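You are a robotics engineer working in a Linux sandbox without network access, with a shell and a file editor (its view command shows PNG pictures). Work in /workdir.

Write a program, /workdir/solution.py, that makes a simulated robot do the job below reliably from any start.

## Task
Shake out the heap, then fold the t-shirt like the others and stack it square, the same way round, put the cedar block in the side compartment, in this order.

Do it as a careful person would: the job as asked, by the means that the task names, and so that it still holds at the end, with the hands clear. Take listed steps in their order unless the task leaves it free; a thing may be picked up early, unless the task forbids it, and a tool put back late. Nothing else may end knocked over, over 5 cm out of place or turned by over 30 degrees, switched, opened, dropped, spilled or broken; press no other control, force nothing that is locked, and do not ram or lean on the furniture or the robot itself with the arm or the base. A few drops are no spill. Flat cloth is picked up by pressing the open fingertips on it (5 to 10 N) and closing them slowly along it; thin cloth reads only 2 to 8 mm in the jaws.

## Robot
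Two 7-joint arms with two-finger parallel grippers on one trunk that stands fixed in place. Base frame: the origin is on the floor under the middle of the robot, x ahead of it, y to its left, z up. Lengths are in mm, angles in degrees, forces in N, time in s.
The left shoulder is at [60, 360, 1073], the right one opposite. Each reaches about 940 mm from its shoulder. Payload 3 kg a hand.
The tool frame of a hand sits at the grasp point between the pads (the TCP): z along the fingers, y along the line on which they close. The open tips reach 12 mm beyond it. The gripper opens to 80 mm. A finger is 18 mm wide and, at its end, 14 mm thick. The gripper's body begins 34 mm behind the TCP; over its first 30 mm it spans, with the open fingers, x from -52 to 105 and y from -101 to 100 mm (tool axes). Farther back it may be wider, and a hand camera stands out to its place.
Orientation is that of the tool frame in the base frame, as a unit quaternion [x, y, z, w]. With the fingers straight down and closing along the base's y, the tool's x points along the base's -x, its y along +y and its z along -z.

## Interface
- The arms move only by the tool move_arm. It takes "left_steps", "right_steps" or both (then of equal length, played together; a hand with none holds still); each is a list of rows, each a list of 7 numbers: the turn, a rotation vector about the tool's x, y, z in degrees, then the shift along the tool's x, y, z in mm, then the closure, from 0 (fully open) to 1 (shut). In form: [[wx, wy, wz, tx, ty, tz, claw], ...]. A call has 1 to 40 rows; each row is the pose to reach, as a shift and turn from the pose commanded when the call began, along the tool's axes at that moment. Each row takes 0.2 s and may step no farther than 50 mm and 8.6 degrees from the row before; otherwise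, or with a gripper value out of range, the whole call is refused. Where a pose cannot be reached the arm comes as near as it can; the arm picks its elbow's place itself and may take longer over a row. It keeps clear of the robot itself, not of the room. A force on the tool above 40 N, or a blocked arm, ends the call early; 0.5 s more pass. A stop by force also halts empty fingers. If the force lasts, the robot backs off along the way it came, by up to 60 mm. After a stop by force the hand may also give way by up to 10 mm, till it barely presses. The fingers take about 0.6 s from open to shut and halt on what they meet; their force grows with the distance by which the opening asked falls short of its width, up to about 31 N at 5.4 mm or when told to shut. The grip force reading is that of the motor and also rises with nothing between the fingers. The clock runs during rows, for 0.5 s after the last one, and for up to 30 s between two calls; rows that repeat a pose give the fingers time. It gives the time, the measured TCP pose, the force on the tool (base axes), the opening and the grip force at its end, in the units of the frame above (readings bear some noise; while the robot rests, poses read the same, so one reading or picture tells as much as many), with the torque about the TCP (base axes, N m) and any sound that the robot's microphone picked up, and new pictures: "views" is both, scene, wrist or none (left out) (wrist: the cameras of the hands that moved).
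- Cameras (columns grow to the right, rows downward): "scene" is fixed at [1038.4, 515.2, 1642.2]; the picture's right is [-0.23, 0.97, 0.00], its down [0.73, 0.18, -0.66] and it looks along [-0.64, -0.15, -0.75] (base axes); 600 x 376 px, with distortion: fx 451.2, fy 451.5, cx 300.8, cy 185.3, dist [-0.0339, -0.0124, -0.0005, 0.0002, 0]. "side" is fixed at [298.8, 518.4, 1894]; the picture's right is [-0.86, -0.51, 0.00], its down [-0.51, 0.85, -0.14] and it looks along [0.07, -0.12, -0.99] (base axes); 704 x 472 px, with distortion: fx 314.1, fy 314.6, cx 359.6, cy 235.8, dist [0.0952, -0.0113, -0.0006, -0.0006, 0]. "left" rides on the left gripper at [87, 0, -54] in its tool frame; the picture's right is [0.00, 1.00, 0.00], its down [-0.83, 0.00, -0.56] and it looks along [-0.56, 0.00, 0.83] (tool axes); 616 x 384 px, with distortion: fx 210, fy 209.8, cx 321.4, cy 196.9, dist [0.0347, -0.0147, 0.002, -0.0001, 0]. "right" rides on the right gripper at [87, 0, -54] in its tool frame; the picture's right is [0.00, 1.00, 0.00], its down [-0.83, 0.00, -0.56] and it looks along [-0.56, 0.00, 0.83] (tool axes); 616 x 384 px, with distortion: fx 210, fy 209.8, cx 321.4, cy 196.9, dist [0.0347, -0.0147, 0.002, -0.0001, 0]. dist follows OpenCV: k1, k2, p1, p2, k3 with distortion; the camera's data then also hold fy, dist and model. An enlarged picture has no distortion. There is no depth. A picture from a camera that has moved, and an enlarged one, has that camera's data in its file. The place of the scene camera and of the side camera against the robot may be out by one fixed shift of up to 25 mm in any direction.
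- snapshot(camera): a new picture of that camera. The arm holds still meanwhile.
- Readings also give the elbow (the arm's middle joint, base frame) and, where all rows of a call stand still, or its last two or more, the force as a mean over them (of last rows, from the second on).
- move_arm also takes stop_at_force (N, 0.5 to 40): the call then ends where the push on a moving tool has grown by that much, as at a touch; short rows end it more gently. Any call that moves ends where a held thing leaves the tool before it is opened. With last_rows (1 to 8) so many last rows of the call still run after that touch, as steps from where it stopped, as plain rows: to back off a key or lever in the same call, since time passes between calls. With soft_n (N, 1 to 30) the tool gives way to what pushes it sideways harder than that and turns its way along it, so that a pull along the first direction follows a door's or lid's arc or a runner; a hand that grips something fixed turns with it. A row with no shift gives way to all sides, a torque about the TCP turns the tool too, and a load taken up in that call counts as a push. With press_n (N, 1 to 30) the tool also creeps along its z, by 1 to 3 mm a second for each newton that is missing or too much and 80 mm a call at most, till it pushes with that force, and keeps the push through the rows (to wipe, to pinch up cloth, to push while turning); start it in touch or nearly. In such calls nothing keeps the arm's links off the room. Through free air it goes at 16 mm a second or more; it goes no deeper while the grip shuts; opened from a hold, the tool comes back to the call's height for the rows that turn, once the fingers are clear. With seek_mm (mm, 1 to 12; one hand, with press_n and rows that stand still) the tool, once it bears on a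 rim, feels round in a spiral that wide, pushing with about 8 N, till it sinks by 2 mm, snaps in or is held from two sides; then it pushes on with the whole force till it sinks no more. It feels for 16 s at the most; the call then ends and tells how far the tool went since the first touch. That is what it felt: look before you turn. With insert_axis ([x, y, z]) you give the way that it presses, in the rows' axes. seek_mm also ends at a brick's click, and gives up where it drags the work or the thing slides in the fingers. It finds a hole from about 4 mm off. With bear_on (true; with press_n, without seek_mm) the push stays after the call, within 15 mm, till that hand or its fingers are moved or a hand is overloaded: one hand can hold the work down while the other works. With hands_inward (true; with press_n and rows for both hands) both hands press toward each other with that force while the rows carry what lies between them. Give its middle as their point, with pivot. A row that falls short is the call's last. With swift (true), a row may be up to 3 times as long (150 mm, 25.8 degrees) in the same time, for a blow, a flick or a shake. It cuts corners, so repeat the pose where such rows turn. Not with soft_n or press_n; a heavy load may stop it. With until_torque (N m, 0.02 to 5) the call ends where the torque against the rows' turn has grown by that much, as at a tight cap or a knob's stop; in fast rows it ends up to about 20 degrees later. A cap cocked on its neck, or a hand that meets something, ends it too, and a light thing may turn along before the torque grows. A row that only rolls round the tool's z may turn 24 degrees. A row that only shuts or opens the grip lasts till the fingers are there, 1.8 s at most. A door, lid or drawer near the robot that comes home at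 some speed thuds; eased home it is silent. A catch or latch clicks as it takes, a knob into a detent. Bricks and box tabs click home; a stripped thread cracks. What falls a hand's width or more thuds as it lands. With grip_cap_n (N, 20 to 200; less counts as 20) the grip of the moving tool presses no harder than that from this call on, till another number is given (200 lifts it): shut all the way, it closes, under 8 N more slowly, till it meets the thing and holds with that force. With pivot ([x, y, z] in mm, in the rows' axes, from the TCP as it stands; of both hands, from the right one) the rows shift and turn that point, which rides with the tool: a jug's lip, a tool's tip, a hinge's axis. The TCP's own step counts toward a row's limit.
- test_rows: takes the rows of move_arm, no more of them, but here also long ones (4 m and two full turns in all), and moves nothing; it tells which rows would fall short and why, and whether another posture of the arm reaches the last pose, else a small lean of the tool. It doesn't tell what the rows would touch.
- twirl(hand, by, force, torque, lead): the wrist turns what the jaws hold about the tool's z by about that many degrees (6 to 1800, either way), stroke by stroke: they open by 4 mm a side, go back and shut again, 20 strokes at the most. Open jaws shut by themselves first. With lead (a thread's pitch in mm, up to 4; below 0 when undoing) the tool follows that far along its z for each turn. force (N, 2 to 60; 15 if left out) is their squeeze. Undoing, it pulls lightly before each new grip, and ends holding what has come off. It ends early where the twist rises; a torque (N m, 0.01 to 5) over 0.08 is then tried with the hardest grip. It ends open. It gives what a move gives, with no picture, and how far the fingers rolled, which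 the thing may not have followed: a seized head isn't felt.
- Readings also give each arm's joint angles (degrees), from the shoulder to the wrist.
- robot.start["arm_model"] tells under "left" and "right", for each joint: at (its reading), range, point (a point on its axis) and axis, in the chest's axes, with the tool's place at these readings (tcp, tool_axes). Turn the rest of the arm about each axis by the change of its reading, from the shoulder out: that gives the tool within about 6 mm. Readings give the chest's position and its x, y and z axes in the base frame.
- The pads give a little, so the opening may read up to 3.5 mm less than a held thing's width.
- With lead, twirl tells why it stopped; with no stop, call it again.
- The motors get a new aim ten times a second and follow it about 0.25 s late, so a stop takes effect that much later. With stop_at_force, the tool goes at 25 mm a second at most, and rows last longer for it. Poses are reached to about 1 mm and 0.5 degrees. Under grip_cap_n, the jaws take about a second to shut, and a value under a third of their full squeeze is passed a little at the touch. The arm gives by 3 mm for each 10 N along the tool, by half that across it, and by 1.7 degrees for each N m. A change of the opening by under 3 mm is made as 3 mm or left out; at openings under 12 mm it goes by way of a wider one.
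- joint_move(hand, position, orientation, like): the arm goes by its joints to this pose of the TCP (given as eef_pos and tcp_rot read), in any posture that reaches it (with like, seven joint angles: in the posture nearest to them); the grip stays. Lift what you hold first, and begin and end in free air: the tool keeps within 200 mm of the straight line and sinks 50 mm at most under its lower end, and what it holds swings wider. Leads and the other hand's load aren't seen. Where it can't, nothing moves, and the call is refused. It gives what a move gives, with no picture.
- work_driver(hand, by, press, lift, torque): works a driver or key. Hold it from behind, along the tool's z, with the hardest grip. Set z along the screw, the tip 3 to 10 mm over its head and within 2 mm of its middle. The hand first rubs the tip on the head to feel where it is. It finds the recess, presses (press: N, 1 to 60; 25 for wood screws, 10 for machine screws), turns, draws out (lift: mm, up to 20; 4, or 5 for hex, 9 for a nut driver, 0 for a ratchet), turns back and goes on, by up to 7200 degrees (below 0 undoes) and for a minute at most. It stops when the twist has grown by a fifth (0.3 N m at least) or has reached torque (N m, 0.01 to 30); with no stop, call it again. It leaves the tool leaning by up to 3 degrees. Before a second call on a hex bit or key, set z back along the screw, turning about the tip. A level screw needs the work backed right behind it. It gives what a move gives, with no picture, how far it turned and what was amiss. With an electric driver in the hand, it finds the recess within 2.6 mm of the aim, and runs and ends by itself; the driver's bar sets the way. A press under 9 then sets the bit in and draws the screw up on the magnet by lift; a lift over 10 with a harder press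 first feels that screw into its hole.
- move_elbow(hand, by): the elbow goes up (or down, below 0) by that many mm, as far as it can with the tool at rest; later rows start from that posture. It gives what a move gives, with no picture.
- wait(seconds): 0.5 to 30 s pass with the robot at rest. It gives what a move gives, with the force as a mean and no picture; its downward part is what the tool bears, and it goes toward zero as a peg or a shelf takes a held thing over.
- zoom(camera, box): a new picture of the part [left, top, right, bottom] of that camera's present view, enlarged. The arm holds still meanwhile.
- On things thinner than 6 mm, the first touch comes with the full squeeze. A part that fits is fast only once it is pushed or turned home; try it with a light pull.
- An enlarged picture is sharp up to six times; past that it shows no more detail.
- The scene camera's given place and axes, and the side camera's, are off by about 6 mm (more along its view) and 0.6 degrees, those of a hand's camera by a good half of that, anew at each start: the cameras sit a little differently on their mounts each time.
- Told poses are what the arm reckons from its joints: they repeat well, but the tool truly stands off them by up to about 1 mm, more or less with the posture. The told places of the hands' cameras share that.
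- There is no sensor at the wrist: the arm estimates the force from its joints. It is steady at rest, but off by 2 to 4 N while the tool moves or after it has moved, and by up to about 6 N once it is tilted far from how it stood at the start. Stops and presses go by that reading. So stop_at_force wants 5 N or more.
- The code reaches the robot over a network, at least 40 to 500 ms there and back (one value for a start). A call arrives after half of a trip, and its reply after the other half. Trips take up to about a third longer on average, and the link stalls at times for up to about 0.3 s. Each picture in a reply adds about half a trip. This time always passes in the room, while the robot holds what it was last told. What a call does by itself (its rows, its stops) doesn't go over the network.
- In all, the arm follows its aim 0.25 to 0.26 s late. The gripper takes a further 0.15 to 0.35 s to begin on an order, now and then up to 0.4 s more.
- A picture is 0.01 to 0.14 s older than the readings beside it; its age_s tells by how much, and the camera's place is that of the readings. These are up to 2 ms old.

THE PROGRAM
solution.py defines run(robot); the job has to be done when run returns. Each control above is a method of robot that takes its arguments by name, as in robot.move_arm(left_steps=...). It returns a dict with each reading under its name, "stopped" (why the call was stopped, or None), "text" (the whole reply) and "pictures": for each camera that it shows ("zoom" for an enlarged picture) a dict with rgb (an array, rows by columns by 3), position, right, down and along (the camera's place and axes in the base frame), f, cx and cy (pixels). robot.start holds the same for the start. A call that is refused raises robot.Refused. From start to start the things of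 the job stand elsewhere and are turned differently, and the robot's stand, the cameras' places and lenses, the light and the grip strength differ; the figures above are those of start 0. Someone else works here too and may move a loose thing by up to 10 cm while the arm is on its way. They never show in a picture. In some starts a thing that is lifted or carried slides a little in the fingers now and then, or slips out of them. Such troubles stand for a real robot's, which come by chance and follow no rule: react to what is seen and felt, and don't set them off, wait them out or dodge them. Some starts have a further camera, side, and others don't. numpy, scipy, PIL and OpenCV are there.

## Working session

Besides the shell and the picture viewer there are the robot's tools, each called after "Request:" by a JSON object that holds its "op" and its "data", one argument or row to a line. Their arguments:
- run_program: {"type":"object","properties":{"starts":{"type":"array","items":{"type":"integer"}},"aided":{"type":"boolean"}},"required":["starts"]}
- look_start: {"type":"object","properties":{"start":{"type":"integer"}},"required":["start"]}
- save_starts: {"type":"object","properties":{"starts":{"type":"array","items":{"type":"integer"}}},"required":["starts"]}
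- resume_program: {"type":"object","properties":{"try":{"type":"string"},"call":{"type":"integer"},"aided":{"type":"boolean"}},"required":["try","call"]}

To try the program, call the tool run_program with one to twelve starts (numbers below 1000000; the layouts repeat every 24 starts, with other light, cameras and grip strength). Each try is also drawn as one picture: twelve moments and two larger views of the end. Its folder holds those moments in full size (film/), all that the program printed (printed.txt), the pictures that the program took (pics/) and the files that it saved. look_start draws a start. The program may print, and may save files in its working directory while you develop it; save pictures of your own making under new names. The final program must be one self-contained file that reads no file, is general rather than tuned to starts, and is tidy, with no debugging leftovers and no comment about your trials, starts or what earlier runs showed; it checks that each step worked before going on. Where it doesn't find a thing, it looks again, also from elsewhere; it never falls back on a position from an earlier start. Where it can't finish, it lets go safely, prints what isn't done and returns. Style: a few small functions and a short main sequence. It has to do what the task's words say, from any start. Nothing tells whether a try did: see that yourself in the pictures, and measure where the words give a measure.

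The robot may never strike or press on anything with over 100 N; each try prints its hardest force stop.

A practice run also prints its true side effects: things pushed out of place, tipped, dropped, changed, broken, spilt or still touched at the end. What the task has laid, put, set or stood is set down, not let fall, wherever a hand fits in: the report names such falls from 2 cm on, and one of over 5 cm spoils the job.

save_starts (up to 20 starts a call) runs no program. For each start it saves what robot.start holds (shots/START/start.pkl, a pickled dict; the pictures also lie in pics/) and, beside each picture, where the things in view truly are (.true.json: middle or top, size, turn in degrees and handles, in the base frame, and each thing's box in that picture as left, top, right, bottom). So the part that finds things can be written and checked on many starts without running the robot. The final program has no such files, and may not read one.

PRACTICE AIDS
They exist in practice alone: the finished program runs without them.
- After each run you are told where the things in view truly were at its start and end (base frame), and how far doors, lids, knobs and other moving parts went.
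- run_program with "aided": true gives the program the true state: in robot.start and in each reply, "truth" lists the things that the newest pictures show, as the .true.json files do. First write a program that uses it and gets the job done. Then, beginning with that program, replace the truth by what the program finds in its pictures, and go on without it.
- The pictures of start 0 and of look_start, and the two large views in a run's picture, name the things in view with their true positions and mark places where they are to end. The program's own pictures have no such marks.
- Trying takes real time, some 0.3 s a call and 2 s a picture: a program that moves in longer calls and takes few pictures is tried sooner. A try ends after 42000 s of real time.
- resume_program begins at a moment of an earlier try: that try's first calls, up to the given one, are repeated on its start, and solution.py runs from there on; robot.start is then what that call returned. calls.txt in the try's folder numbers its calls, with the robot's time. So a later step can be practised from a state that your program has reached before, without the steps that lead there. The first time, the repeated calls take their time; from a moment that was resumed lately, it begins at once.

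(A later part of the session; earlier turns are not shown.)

```bash
cd /workdir && cat tmp/lib.py tmp/pm.py tmp/ps.py tmp/np.py tmp/o1.py tmp/fk2.py; ls runs | tail -30
```

```text
import sys,re,glob,pickle,os; sys.path[:0]=['/workdir','/workdir/tmp']; os.chdir('/workdir')
exec(open('dev/core.py').read()); exec(open('dev/see.py').read())
np.set_printoptions(precision=1, suppress=True, linewidth=200)
def note(*a): pass
from mont import mont
def shots(run,key,back,starts=None):
    for d in sorted(glob.glob(f'runs/{run}_start*')):
        n=int(d.split('start')[1])
        if starts and n not in starts: continue
        z=[]
        for l in open(d+'/log.txt'):
            m=re.match(r'  #(\d+) (zoom|snapshot)',l)
            if m: z.append(int(m[1]))
            if l.startswith(key):
                r=pickle.load(open(glob.glob(f'{d}/{z[-back]:03d}_*.pkl')[0],'rb'))
                t=next((t for t in r.get('truth') or [] if t['name']=='yellow t-shirt'),None)
                yield f'{n}/{z[-back]}',list(r['pictures'].values())[0],t,l
class View:
    def __init__(s,pic,c,half,w,name=''):
        s.p=Plan(pic,c,half,2*half/w); s.im=np.ascontiguousarray(np.uint8(s.p.rgb[...,::-1]*s.p.seen[...,None])[::-1,::-1].swapaxes(0,1)[...].swapaxes(0,1).swapaxes(0,1)); s.w=s.im.shape[0]
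        cv2.putText(s.im,name,(3,14),0,.5,(0,255,0),1)
    def px(s,q): a=(np.array(q)[...,:2]-s.p.xy[0,0])/s.p.cell; return np.int32(np.round(s.w-1-a[...,::-1]))
    def dot(s,q,col=(255,0,0),r=4): cv2.circle(s.im,s.px(q),r,col,1)
    def line(s,q,col=(255,0,0),closed=False): cv2.polylines(s.im,[s.px(q)],closed,col,1)
    def text(s,t,y=30): cv2.putText(s.im,t,(3,y),0,.45,(255,255,255),1)
    def truth(s,t):
        for q in t['own_corners']+[t['neck']]: s.dot(q,(255,255,255),3)
import sys,os; sys.path[:0]=['/workdir','/workdir/tmp']
os.chdir('/workdir/tmp/w')
from fake import *
import glob
import solution as S
from solution import *
from builtins import print
def pics(d):
    return [list(pickle.load(open(f,'rb'))['pictures'].values())[0] for f in sorted(glob.glob(d+'/[0-9][0-9][0-9]_*.pkl'))[:9]]
class F(Fake):
    def __init__(s,n,d):
        Fake.__init__(s,pickle.load(open(f'/workdir/shots/{n%24}/start.pkl','rb')),None); s.q=pics(d)
    def nxt(s): return s.q.pop(0) if len(s.q)>1 else s.q[0]
    def snapshot(s,camera): return dict(pictures={camera:s.nxt()})
    def zoom(s,camera,box): return dict(pictures={'zoom':s.nxt()})
    def move_arm(s,**k):
        r=Fake.move_arm(s,**k); r['stopped']=None; return r
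def bench_of(spec):
    run,n=spec.split(':'); f=f'/workdir/tmp/b_{run}_{n}.pkl'
    if os.path.exists(f): return pickle.load(open(f,'rb'))
    S.note=lambda *a:None
    b=Bench(Arms(F(int(n),f'/workdir/runs/{run}_start{n}')),0)
    rgb=np.zeros(b.plan.rgb.shape,np.uint8); best=np.full(rgb.shape[:2],1e9)
    for p,pic in zip(b.plans,b.pictures):
        dd=np.where(p.seen,norm(p.xy-pic['position'][:2]),1e9); m=dd<best; rgb[m]=p.rgb[m]; best[m]=dd[m]
    b.rgb=rgb; b.arms=b.plans=b.pictures=None
    for k in('rgb','tint','yellow','red','wood','seen'): setattr(b.plan,k,None)
    pickle.dump(b,open(f,'wb')); return b
if __name__=='__main__':
  ims=[]
  for spec in sys.argv[1:]:
    b=bench_of(spec); im=np.ascontiguousarray(b.rgb[::-1,::-1,::-1].swapaxes(0,1)); im=cv2.resize(im,None,fx=2,fy=2)
    px=lambda q:np.int32(((b.plan.xy[-1,-1]-np.array(q)[...,:2])/2)[...,::-1])
    for f,lv,col in((b.inland,0,(255,255,255)),(b.clear,0,(0,0,255))):
        m=cv2.resize(np.uint8(f>lv)[::-1,::-1].T.copy(),None,fx=2,fy=2); cv2.drawContours(im,cv2.findContours(m,cv2.RETR_LIST,cv2.CHAIN_APPROX_NONE)[0],-1,col,1)
    print(spec); S.note=lambda *a:print('   ',*a)
    def box(s,a,c,col): cv2.polylines(im,[px(places(s,[(a[0],c[0]),(a[0],c[1]),(a[1],c[1]),(a[1],c[0])]))],True,col,1); cv2.circle(im,px(s),4,col,-1)
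    for h,t,run,col in(('left','right',350,(255,0,0)),('right','right',350,(0,255,0)),('right','left',330,(255,255,255))):
        s=plan_trail(b,h,t,run); box(s,(0,run),(-70,70),col); cv2.line(im,px(s),px(plan_run_up(b,h,s)),col,2)
    for h in HANDS: cv2.line(im,px(SHOULDER[h]),px(b.rest[h]),(0,255,255),2)
    im=im[60:520,100:900].copy(); cv2.putText(im,spec,(5,15),0,.6,(0,255,0),2); ims.append(im)
  while len(ims)%2: ims.append(0*ims[0])
  cv2.imwrite('/workdir/tmp/a.png',np.vstack([np.hstack(ims[i:i+2]) for i in range(0,len(ims),2)]))
import sys,os; sys.path[:0]=['/workdir','/workdir/tmp']
from pm import *
import __main__
ims=[]
for spec in sys.argv[1:]:
    b=bench_of(spec); im=np.ascontiguousarray(b.rgb[::-1,::-1,::-1].swapaxes(0,1)); im=cv2.resize(im,None,fx=2,fy=2)
    px=lambda q:np.int32(((b.plan.xy[-1,-1]-np.array(q)[...,:2])/2)[...,::-1])
    for f,lv,col in((b.inland,0,(255,255,255)),(b.clear,0,(0,0,255))):
        m=cv2.resize(np.uint8(f>lv)[::-1,::-1].T.copy(),None,fx=2,fy=2); cv2.drawContours(im,cv2.findContours(m,cv2.RETR_LIST,cv2.CHAIN_APPROX_NONE)[0],-1,col,1)
    print(spec,'home',b.home,'pile',b.pile(b.home)); S.note=lambda *a:print('   ',*a)
    def box(s,a,c,col): cv2.polylines(im,[px(places(s,[(a[0],c[0]),(a[0],c[1]),(a[1],c[1]),(a[1],c[0])]))],True,col,1); cv2.circle(im,px(s),3,col,-1); cv2.line(im,px(s),px(place(s,80)),col,1)
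    strip=plan_strip(b); tray=best_sites(lambda t:tray_margins(b,t,strip))[0]
    box(strip,*STRIP_AREA,(0,255,255)); box(tray,*TRAY_AREA,(0,255,0)); box(b.pile(tray),(-114,114),(-94,94),(255,0,255))
    print('    strip',np.int32(strip),'pile',np.int32(b.pile(tray)))
    for h in HANDS: cv2.circle(im,px(SHOULDER[h]),6,(255,0,0),-1); cv2.circle(im,px(SHOULDER[h]),450,(255,0,0),1)
    im=im[60:600,100:900].copy(); cv2.putText(im,spec,(5,15),0,.6,(0,255,0),2); ims.append(im)
while len(ims)%2: ims.append(0*ims[0])
cv2.imwrite('/workdir/tmp/a.png',np.vstack([np.hstack(ims[i:i+2]) for i in range(0,len(ims),2)]))
import pickle,glob,sys,numpy as np
for d in sys.argv[1:]:
  for dd in sorted(glob.glob(f'/workdir/runs/{d}*')):
    last={}
    for f in sorted(glob.glob(dd+'/[0-9][0-9][0-9]_*.pkl')):
        r=pickle.load(open(f,'rb'))
        for t in r.get('truth') or []:
            if t['name'] in('yellow t-shirt','side compartment') or 'centre' not in t: continue
            c=np.array(t['centre'])
            if t['name'] in last and np.linalg.norm(c-last[t['name']][0])>6: print(dd[14:],t['name'],last[t['name']][1],'->',f[-20:].split('/')[-1][:3],last[t['name']][0],c)
            last[t['name']]=(c,f.split('/')[-1][:3])
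import sys; sys.path[:0]=['dev','tmp']
exec(open("/workdir/dev/core.py").read())
import pickle,glob,json
#
from mont import mont
# table frame per class: origin, angle of v axis
LS={'A':([1,19,6],(360,-340),(-360,-340)),'B':([8,13,21],(60,-340),(-660,-340)),'C':([5,9,17,18],(310,-490),(-410,-490)),'D':([14],(360,-440),(-360,-440)),
'E':([4,7,10,16,22],(410,-490),(-310,-490)),'F':([2,23],(360,-540),(-360,-540)),'G':([11,12],(660,-440),(-60,-440)),'H':([15,20],(460,-440),(-260,-440)),'I':([0,3],(301,-155),(-161,-706))}
def frame(n):
    for k,(ns,L,R) in LS.items():
        if n%24 in ns:
            L=np.array(L[::-1],float);R=np.array(R[::-1],float)
            a=90-heading(L-R)   # heading of v in the base frame
            ax=np.array([way(a),way(a+90)])
            o=SHOULDER['left'][:2]-L@ax
            return k,o,a,ax
if __name__=='__main__':
    ims=[]
    for n in (1,8,5,2,0,11):
        s=pickle.load(open(f'shots/{n}/start.pkl','rb')); k,o,a,ax=frame(n)
        c=above(o+np.array([250,50])@ax,0)
        out=None
        for cam in ('side','scene'):
            p=Plan(s['pictures'][cam],c,(1800,900),3,a+90)
            if out is None: out=p.rgb*p.seen[...,None]; seen=p.seen
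            else: out[~seen&p.seen]=p.rgb[~seen&p.seen]
        out=np.ascontiguousarray(out[...,::-1].astype(np.uint8))
        for h,col in(('left',(255,255,0)),('right',(0,255,0))):
            for r in(865,915): cv2.circle(out,tuple(int(x) for x in p.cells(SHOULDER[h][:2])),int(r/3),col,1)
        cv2.putText(out,f'{k} {n}',(5,20),0,.6,(255,255,255),2)
        ims.append(out)
    mont(ims,2,601,301)
    for n in range(24):
        T=truth(n); k,o,a,ax=frame(n); f=lambda p:np.round(((np.array(p[:2])-o)@ax.T)[::-1]).astype(int)
        print(n,k,round(a),'comp',f(T['side compartment']['top']),round(wrap(T['side compartment']['yaw']+90-a)),'block',f(T['cedar block']['centre']),round(wrap(T['cedar block']['yaw']-a,180)),'heap',f(T['yellow t-shirt']['centre']),*([ 'nap',f(T['checked napkin']['centre'])] if 'checked napkin' in T else []))
import sys,os; sys.path[:0]=['/workdir','/workdir/tmp']
os.chdir('/workdir/tmp/w')
from fake import *
import glob,traceback,time
import solution as S
from solution import *
from builtins import print
from o1 import frame
def pic(n,k): return list(pickle.load(open(sorted(glob.glob(f'/workdir/runs/014_start{n}/{k:03d}_*.pkl'))[0],'rb'))['pictures'].values())[0]
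class F(Fake):
    def __init__(s,n):
        st=pickle.load(open(f'/workdir/shots/{n%24}/start.pkl','rb')); Fake.__init__(s,st,None); s.q=[pic(n,k) for k in(1,2,4,5,7,8,10,11,12)]; s.worst=[0,999,0,0]; s.big=False; s.arms=None
    def nxt(s): return s.q.pop(0) if len(s.q)>1 else s.q[0]
    def snapshot(s,camera): return dict(pictures={camera:s.nxt()})
    def zoom(s,camera,box): return dict(pictures={'zoom':s.nxt()})
    def move_arm(s,**k):
        r=Fake.move_arm(s,**k); r['stopped']=None
        if s.big:
            for h in HANDS:
                if s.st[h+'_opening']<5: s.st[h+'_opening']=r[h+'_opening']=70
        if len(s.q)==1:
          A=s.arms; old=A.reply; A.reply=r
          s.worst=[max(s.worst[0],*[span(h,A[h]) for h in HANDS]),min(s.worst[1],norm(A['left'][:3]-A['right'][:3])),min(s.worst[2],*[r[h+'_joint angles'][6] for h in HANDS]),max(s.worst[3],*[r[h+'_joint angles'][6] for h in HANDS])]; A.reply=old
          if V: print('   ',*[np.int32(A2) for A2 in (Arms.__getitem__(type('x',(),dict(reply=r,claw=A.claw)),h) for h in HANDS)])
        return r
V=os.environ.get('V')
out=[]
real={k:getattr(S,k) for k in('find_tray','find_pile','carry','Cloth','lay_down','take_edge','fold_sides','fold_onto_pile','stow_block','Arms','Spy','Bench')}
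def shape(site,poly):
    c=real['Cloth'].__new__(real['Cloth']); P=places(site,poly); o=P.min(0)-10
    m=cv2.fillPoly(np.zeros((600,600),np.uint8),[np.int32((P-o)/1.5)],1)
    e=cv2.findContours(m,cv2.RETR_EXTERNAL,cv2.CHAIN_APPROX_NONE)[0][0][:,0]
    c.points=np.argwhere(m)[:,::-1]*1.5+o; c.outline=e*1.5+o; return c
sym=lambda p:p+[(a,-b) for a,b in p[::-1]]
FLAT=sym([(190,0),(210,52),(160,220),(70,220),(50,150),(-205,150)]); STRIP=sym([(195,0),(215,52),(200,90),(-200,90)]); PACK=sym([(90,0),(112,52),(100,92),(-112,92)])
for n in map(int,sys.argv[1:]):
    out.clear(); t0=time.time(); st={}
    for k,v in real.items(): setattr(S,k,v)
    k,o,a,ax=frame(n); R=F(n)
    def note(*x):
        if x[0]=='site':
            s=x[1].reshape(-1,3); out.append('  '+' '.join(str(np.int32([*((q[:2]-o)@ax.T)[::-1],wrap(q[2]-a)])) for q in s)+f' {x[2].min()} {x[2].clip(-99,99)}')
        elif x[0] not in('blocks','tray','tip','taut'): out.append(' '.join(str(y) for y in x))
    S.note=note; S.Spy=lambda r:r
    def arms_(r): R.arms=real['Arms'](r); return R.arms
    S.Arms=arms_
    def bench_(arms,nearer):
        b=st['b']=real['Bench'](arms,nearer); S.find_tray=lambda p,near,ang: near; S.find_pile=lambda p,t: b.pile(t); return b
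    S.Bench=bench_
    def take_edge(bench,hand,site,lane=200):
        bench.look(site,200,8,hand); p=place(site,25); o_=azimuth(hand,p); pinch(bench.arms,{hand:gripping(hand,above(p,24),o_+90,o_)})
    S.take_edge=take_edge
    def carry(arms,stops,across,gap,*a,**k):
        if 'stop_at_force' in k: gap={510:int(os.environ.get('TAUT',500)),430:385}.get(gap,gap-25)
        real['carry'](arms,stops,across,gap,*a,**k)
    S.carry=carry
    def lay(arms,site,hang,low):
        real['lay_down'](arms,site,hang,low)
        if low<50: st['shape']=(np.array([*place(site,170),site[2]-90]),FLAT)
    S.lay_down=lay
    def fs(b,ends,strip): real['fold_sides'](b,ends,strip); st['shape']=(strip,STRIP)
    def fp(b,fold,pile):
        real['fold_onto_pile'](b,fold,pile); st['shape']=(pile,PACK)
    def sb(b): R.big=True; out.append(f'route {block_route(b)}'); real['stow_block'](b)
    S.fold_sides=fs; S.fold_onto_pile=fp; S.stow_block=sb
    S.find_flat_shirt=lambda p,near:(.8,st['shape'][0]); S.front_band=lambda *a:.05
    S.Cloth=lambda p,c,s: shape(*st['shape']) if 'shape' in st else shape(np.array([*st['b'].shirt,0]),sym([(105,105),(-105,105)]))
    S.find_block0=None; S.locate_block=lambda b,h,H,yaw=None:(b.arms.go(h,viewing(h,above(b.block,22),H,yaw)),b.block)[1]
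    try: S.run(R)
    except Exception: out.append(traceback.format_exc()[-700:])
    print(n,k,'sim',round(R.t),'cpu',round(time.time()-t0),'worst',np.int32(R.worst)); print('\n'.join(out))
018_start157
018_start159
018_start167
019_start168
019_start169
019_start170
019_start171
019_start172
019_start173
019_start176
019_start177
019_start178
019_start179
019_start181
019_start183
020_start2
021_start26
022_start2
023_start192
023_start193
023_start194
023_start195
023_start196
023_start197
023_start200
023_start203
023_start204
023_start205
023_start206
023_start207
```

```bash
cd /workdir && cat tmp/ch2.py && python3 tmp/ch2.py 016 018 019 023 2>&1 | tail -130
```

```text
import sys,re,glob,numpy as np
norm=lambda v:np.linalg.norm(v,axis=-1)
def truth(l):
    m=re.search(r'\[\[.*\]\] \[.*?\]',l)
    if m: return np.array(re.findall(r'-?\d+',m[0]),float).reshape(5,3)
def hands(l): return {h:(np.array(p.split(),float),float(o),np.array(f.split(),float)) for h,p,f,o in re.findall(r'([LR])\[(.*?)\] F\[(.*?)\] o([\d.]+)',l)}
NM=['H0','H1','S2','S3','N']; out=[]
for run in sys.argv[1:]:
  for d in sorted(glob.glob(f'runs/{run}_start*')):
    n=d.split('start')[1]; L=open(d+'/log.txt').read().split('\n'); T=None; st=0; TH=None
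    for i,l in enumerate(L):
        if (x:=truth(l)) is not None: T=x
        H=hands(l) if ' t=' in l else {}
        if len(H)==2 and truth(L[i-1]) is not None: TH=(T,H)
        if l.startswith('AGAIN'): st=0
        if l.startswith('taut') and st==0:
            st=1; T_,H_=TH; s=''
            for h in 'RL':
                dd=norm(T_-H_[h][0]); k=np.argsort(dd)[:2]; s+=f' {h}:'+','.join(f'{NM[i]} {dd[i]:3.0f}' for i in k)
            j=next(j for j in range(i,len(L)) if L[j].startswith(('tip','site','AGAIN','HALT','END')) or j==len(L)-1)
            ts=[x.split()[2] for x in L[i:j] if x.startswith('taut')]
            res=next((x[:40] for x in L[i:] if x.startswith(('AGAIN','neck'))),'')
            Hh=hands(L[i-1]); f=[Hh[h][2][:2] for h in 'LR'] if len(Hh)==2 else ''
            out.append((int(ts[0]),f'{run}:{n:>3} {s} taut {ts} {"stop" if "stopped" in L[i-1] else "    "} {res[:4] if res.startswith("neck") else res[6:]}'))
for _,s in sorted(out): print(s)
019:173  R:H1  88,H0 143 L:N  26,S2 202 taut ['324'] stop both hem corners came up together 
019:179  R:H0  50,H1  72 L:N  27,S2 179 taut ['362'] stop both hem corners came up together 
023:192  R:S3 116,H0 206 L:H1  20,N 212 taut ['375', '380'] stop both hem corners came up together 
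019:181  R:S3  77,N 239 L:S2  29,H1  88 taut ['378'] stop both hem corners came up together 
023:206  R:H0  84,H1 209 L:S3  21,N  74 taut ['381'] stop the shirt slipped from the fingers
019:170  R:H1  48,H0 216 L:N  75,S3 130 taut ['387'] stop both hem corners came up together 
023:206  R:H0  81,H1 209 L:S3  18,N  99 taut ['392', '404', '423', '427'] stop both hem corners came up together 
023:206  R:H0 137,H1 171 L:S3  68,N 167 taut ['393', '412', '422', '425'] stop both hem corners came up together 
018:144  R:H0 108,H1 134 L:S3  23,N 252 taut ['400'] stop an arm could not get where it was 
019:169  R:H0  15,H1 287 L:S2  68,N 127 taut ['400'] stop both hem corners came up together 
019:169  R:H0  20,H1 253 L:S2  31,N  53 taut ['412'] stop both hem corners came up together 
019:183  R:H0  16,H1 287 L:S2   8,N 229 taut ['414'] stop both hem corners came up together 
019:176  R:H0  29,H1  95 L:N  51,S3 168 taut ['422'] stop both hem corners came up together 
018:153  R:H1  21,H0  43 L:N  48,S2 157 taut ['428'] stop an arm could not get where it was 
019:172  R:H0   9,H1 266 L:S2  49,N 161 taut ['429'] stop both hem corners came up together 
016:135  R:H1  28,H0  50 L:N  14,S2 118 taut ['431'] stop 
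018:159  R:H0  14,H1 179 L:S2  55,N 162 taut ['433'] stop the hands hold the shirt by the wr
019:170  R:H1  87,H0 201 L:S3  96,N 106 taut ['437'] stop both hem corners came up together 
018:152  R:H0  98,H1 184 L:S2  67,N 103 taut ['438'] stop an arm could not get where it was 
023:192  R:S3  67,N 253 L:S2  21,H1 183 taut ['443', '453', '456'] stop the shirt does not lie flat ['  Fi
019:168  R:S2  31,N 220 L:S3  31,N 249 taut ['444'] stop both hem corners came up together 
023:204  R:H0 132,H1 204 L:N  84,S2 142 taut ['452', '470', '477'] stop the shirt does not lie flat ['  Fi
019:168  R:H1  16,H0  61 L:N  27,S3 208 taut ['453'] stop the shirt does not lie flat ['  Fi
018:152  R:S3  57,N 136 L:H1  27,H0 262 taut ['454'] stop an arm could not get where it was 
023:192  R:H0  68,H1 194 L:S2  26,N 224 taut ['454', '469', '481', '489'] stop the shirt does not lie flat ['  Fi
019:178  R:H0  22,H1 293 L:S2  92,N 143 taut ['456'] stop the shirt does not lie flat ['  Fi
023:204  R:H0  49,H1 206 L:N  46,H1 186 taut ['462', '469'] stop the shirt lies the wrong way round
018:144  R:S2  84,N 262 L:S3  16,N 247 taut ['467'] stop the shirt does not lie flat ['  Fi
019:176  R:H1  11,H0 295 L:S3  81,N 115 taut ['467'] stop the shirt does not lie flat ['  Fi
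023:197  R:H0  21,H1 270 L:S2  57,N 178 taut ['469', '479', '491'] stop neck
018:153  R:H1  36,H0 108 L:N  23,S2 143 taut ['474'] stop the shirt does not lie flat ['  Fi
018:157  R:H1  63,H0 240 L:S3  64,N 130 taut ['474'] stop the shirt does not lie flat ['  Fi
019:168  R:S2  25,N 260 L:S3  15,N 245 taut ['476'] stop the shirt does not lie flat ['  Fi
019:177  R:H1  26,H0 215 L:N  83,S3 151 taut ['476'] stop the shirt does not lie flat ['  Fi
019:178  R:S3  14,N 235 L:S2   4,N 212 taut ['478'] stop the shirt does not lie flat ['  Fi
019:170  R:H1  14,H0 277 L:N  25,S3 215 taut ['480'] stop the shirt does not lie flat ['  Fi
019:178  R:H0  16,H1 268 L:S2  45,N 184 taut ['480'] stop the shirt does not lie flat ['  Fi
018:157  R:H1 114,H0 192 L:N 117,S2 120 taut ['481'] stop the shirt does not lie flat ['  Fi
019:177  R:H1  31,H0 264 L:N  79,S3 148 taut ['483'] stop the shirt does not lie flat ['  Fi
019:181  R:S3  16,N 250 L:S2  18,N 244 taut ['483'] stop the shirt does not lie flat ['  Fi
023:205  R:H0  17,H1 206 L:S2  37,N 187 taut ['483', '504'] stop the shirt does not lie flat ['  Fi
018:144  R:S2 103,N 149 L:H0  42,H1 240 taut ['485'] stop the shirt does not lie flat ['  Fi
023:203  R:H0  14,H1 267 L:N  44,S2 212 taut ['485'] stop the shirt does not lie flat ['  Fi
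023:204  R:H1  32,H0 239 L:N  55,S3 158 taut ['485', '504'] stop the shirt does not lie flat ['  Fi
019:181  R:H0  25,H1 293 L:S2  30,N 226 taut ['486'] stop stopped in row 4 (left hand): the 
019:171  R:H0  20,S3 296 L:S2  55,N 157 taut ['487'] stop neck
019:177  R:H1  89,H0 251 L:N  50,S2  89 taut ['487'] stop the shirt does not lie flat ['  Fi
018:152  R:S3  60,N  89 L:H1  22,H0 285 taut ['488'] stop the shirt does not lie flat ['  Fi
019:178  R:S2  64,N 177 L:H0  22,H1 250 taut ['488'] stop the shirt lies the wrong way round
019:176  R:S3  67,N 155 L:H1  21,H0 273 taut ['489'] stop the shirt lies the wrong way round
019:173  R:H0  89,S3 267 L:S2  10,N 244 taut ['490'] stop the shirt does not lie flat ['  Fi
019:181  R:H0  23,H1 280 L:S2  20,N 214 taut ['490'] stop neck
016:120  R:H1  22,H0 308 L:N  98,S3 131 taut ['492'] stop neck
018:148  R:H0  35,H1 272 L:S2  15,N 236 taut ['492'] stop the shirt does not lie flat ['  Fi
018:148  R:H0  27,H1 269 L:S2  60,N 129 taut ['493'] stop the shirt does not lie flat ['  Fi
019:173  R:H1  16,H0 304 L:N  71,S3 165 taut ['493'] stop the shirt lies the wrong way round
018:147  R:H0  24,H1 268 L:S2  40,N 163 taut ['494'] stop neck
019:172  R:H0  22,H1 274 L:S2  12,H1 226 taut ['494'] stop neck
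016:139  R:H0  17,H1 254 L:S2  53,N 175 taut ['495'] stop neck
016:126  R:H0  15,H1 278 L:S2  64,N 152 taut ['496'] stop neck
018:155  R:H0  25,H1 277 L:S2  10,N 239 taut ['496'] stop neck
018:148  R:H0  28,H1 254 L:S2   6,N 240 taut ['498'] stop neck
019:173  R:S3  19,N 243 L:H1  18,H0 279 taut ['498'] stop the collar does not show ['       
023:197  R:H0  13,H1 276 L:S2  94,N 136 taut ['498'] stop neck
018:157  R:H0  12,H1 260 L:S2   6,N 248 taut ['500'] stop neck
019:171  R:H0  14,H1 278 L:S2  61,N 163 taut ['500'] stop neck
019:172  R:H0  13,H1 266 L:S2  16,H1 193 taut ['500'] stop neck
019:170  R:H1  24,H0 266 L:N  25,S3 205 taut ['501'] stop the shirt does not lie flat ['  Fi
023:194  R:H0  24,H1 294 L:S2 118,N 122 taut ['502'] stop neck
018:159  R:H0  13,H1 276 L:S2  67,N 171 taut ['504'] stop neck
019:173  R:H0  16,H1 304 L:S2  42,N 106 taut ['504'] stop the shirt does not lie flat ['  Fi
023:196  R:H0  27,H1 282 L:S2  75,N 129 taut ['505'] stop the shirt lies the wrong way round
019:171  R:H0  54,H1 245 L:S2  26,N 218 taut ['506'] stop the hem does not lie flat ['  File
016:122  R:H0   5,H1 286 L:S2  18,N 225 taut ['507'] stop neck
016:125  R:H0  16,H1 278 L:S2  46,N 208 taut ['507']      
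019:179  R:H0  17,H1 267 L:S2  22,N 238 taut ['507'] stop neck
016:128  R:H0  13,H1 272 L:S2  14,N 253 taut ['508']      neck
016:134  R:H0  24,H1 269 L:S2  69,S3 133 taut ['508']      neck
018:153  R:H0  14,H1 278 L:S2  11,N 232 taut ['508']      neck
019:171  R:H0  18,S3 282 L:S2  17,H1 225 taut ['508']      stopped in row 4 (left hand): the 
019:178  R:H0  36,H1 250 L:S2   8,H1 148 taut ['508']      the shirt does not lie flat ['  Fi
023:194  R:H0  17,H1 267 L:S2  11,H1 231 taut ['508']      neck
023:195  R:H0  19,H1 268 L:S2  71,N 190 taut ['508']      neck
023:195  R:H0  20,H1 294 L:S2  13,N 245 taut ['508']      neck
023:203  R:H0  10,H1 261 L:S2  19,N 266 taut ['508']      the collar does not show ['       
023:206  R:H1  20,H0 281 L:S3  26,N 231 taut ['508']      
016:124  R:H0  11,H1 297 L:S2  23,N 255 taut ['509']      neck
016:130  R:H0  10,H1 265 L:S2  30,N 147 taut ['509']      neck
016:131  R:H0  12,H1 288 L:S2  15,N 240 taut ['509']      neck
018:167  R:H0  28,S3 289 L:S2   6,S3 155 taut ['509']      neck
019:169  R:H0  12,H1 301 L:S2  15,N 247 taut ['509']      neck
019:169  R:H0  26,H1 302 L:S2   6,N 230 taut ['509']      neck
019:170  R:H0  17,H1 292 L:S2  15,N 254 taut ['509']      neck
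019:176  R:H0  12,H1 269 L:S2  18,H1 181 taut ['509']      neck
019:177  R:H0  17,H1 263 L:S2  10,H1 231 taut ['509']      neck
019:179  R:H0  14,H1 270 L:S2  16,H1 214 taut ['509']      neck
019:183  R:H0  17,H1 276 L:S2  14,N 232 taut ['509']      neck
023:196  R:H0  15,H1 287 L:S2  17,N 261 taut ['509']      neck
023:200  R:H0  25,H1 243 L:S2  14,H1 193 taut ['509']      neck
023:203  R:S2  16,N 254 L:H0  18,H1 305 taut ['509']      
023:203  R:S2 102,N 136 L:H0  24,S3  74 taut ['509']      the collar does not show ['       
023:205  R:H0  13,H1 292 L:S2  14,N 263 taut ['509']      neck
023:207  R:H0  26,H1 263 L:S2  18,H1 235 taut ['509']      the hem does not lie flat ['  File
023:207  R:H0  29,H1 264 L:S2  24,H1 180 taut ['509']      neck
018:145  R:H0  18,H1 284 L:S2  10,N 151 taut ['510']      neck
018:146  R:H0  17,H1 271 L:S2  19,H1 197 taut ['510']      neck
018:159  R:S3   9,N 236 L:H1  21,H0 299 taut ['510']      the collar does not show ['       
018:167  R:H0  24,H1 291 L:S2   8,N 260 taut ['510']      neck
023:193  R:H0   8,H1 258 L:S2  13,H1 207 taut ['510']      the hem does not lie flat ['  File
023:193  R:H0  20,H1 278 L:S2  60,N 117 taut ['510']      neck
023:200  R:H0  61,H1 260 L:N  80,S2 171 taut ['510']      the hem does not lie flat ['  File
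023:206  R:H0  19,H1 300 L:S2  18,N 237 taut ['510']      neck
```

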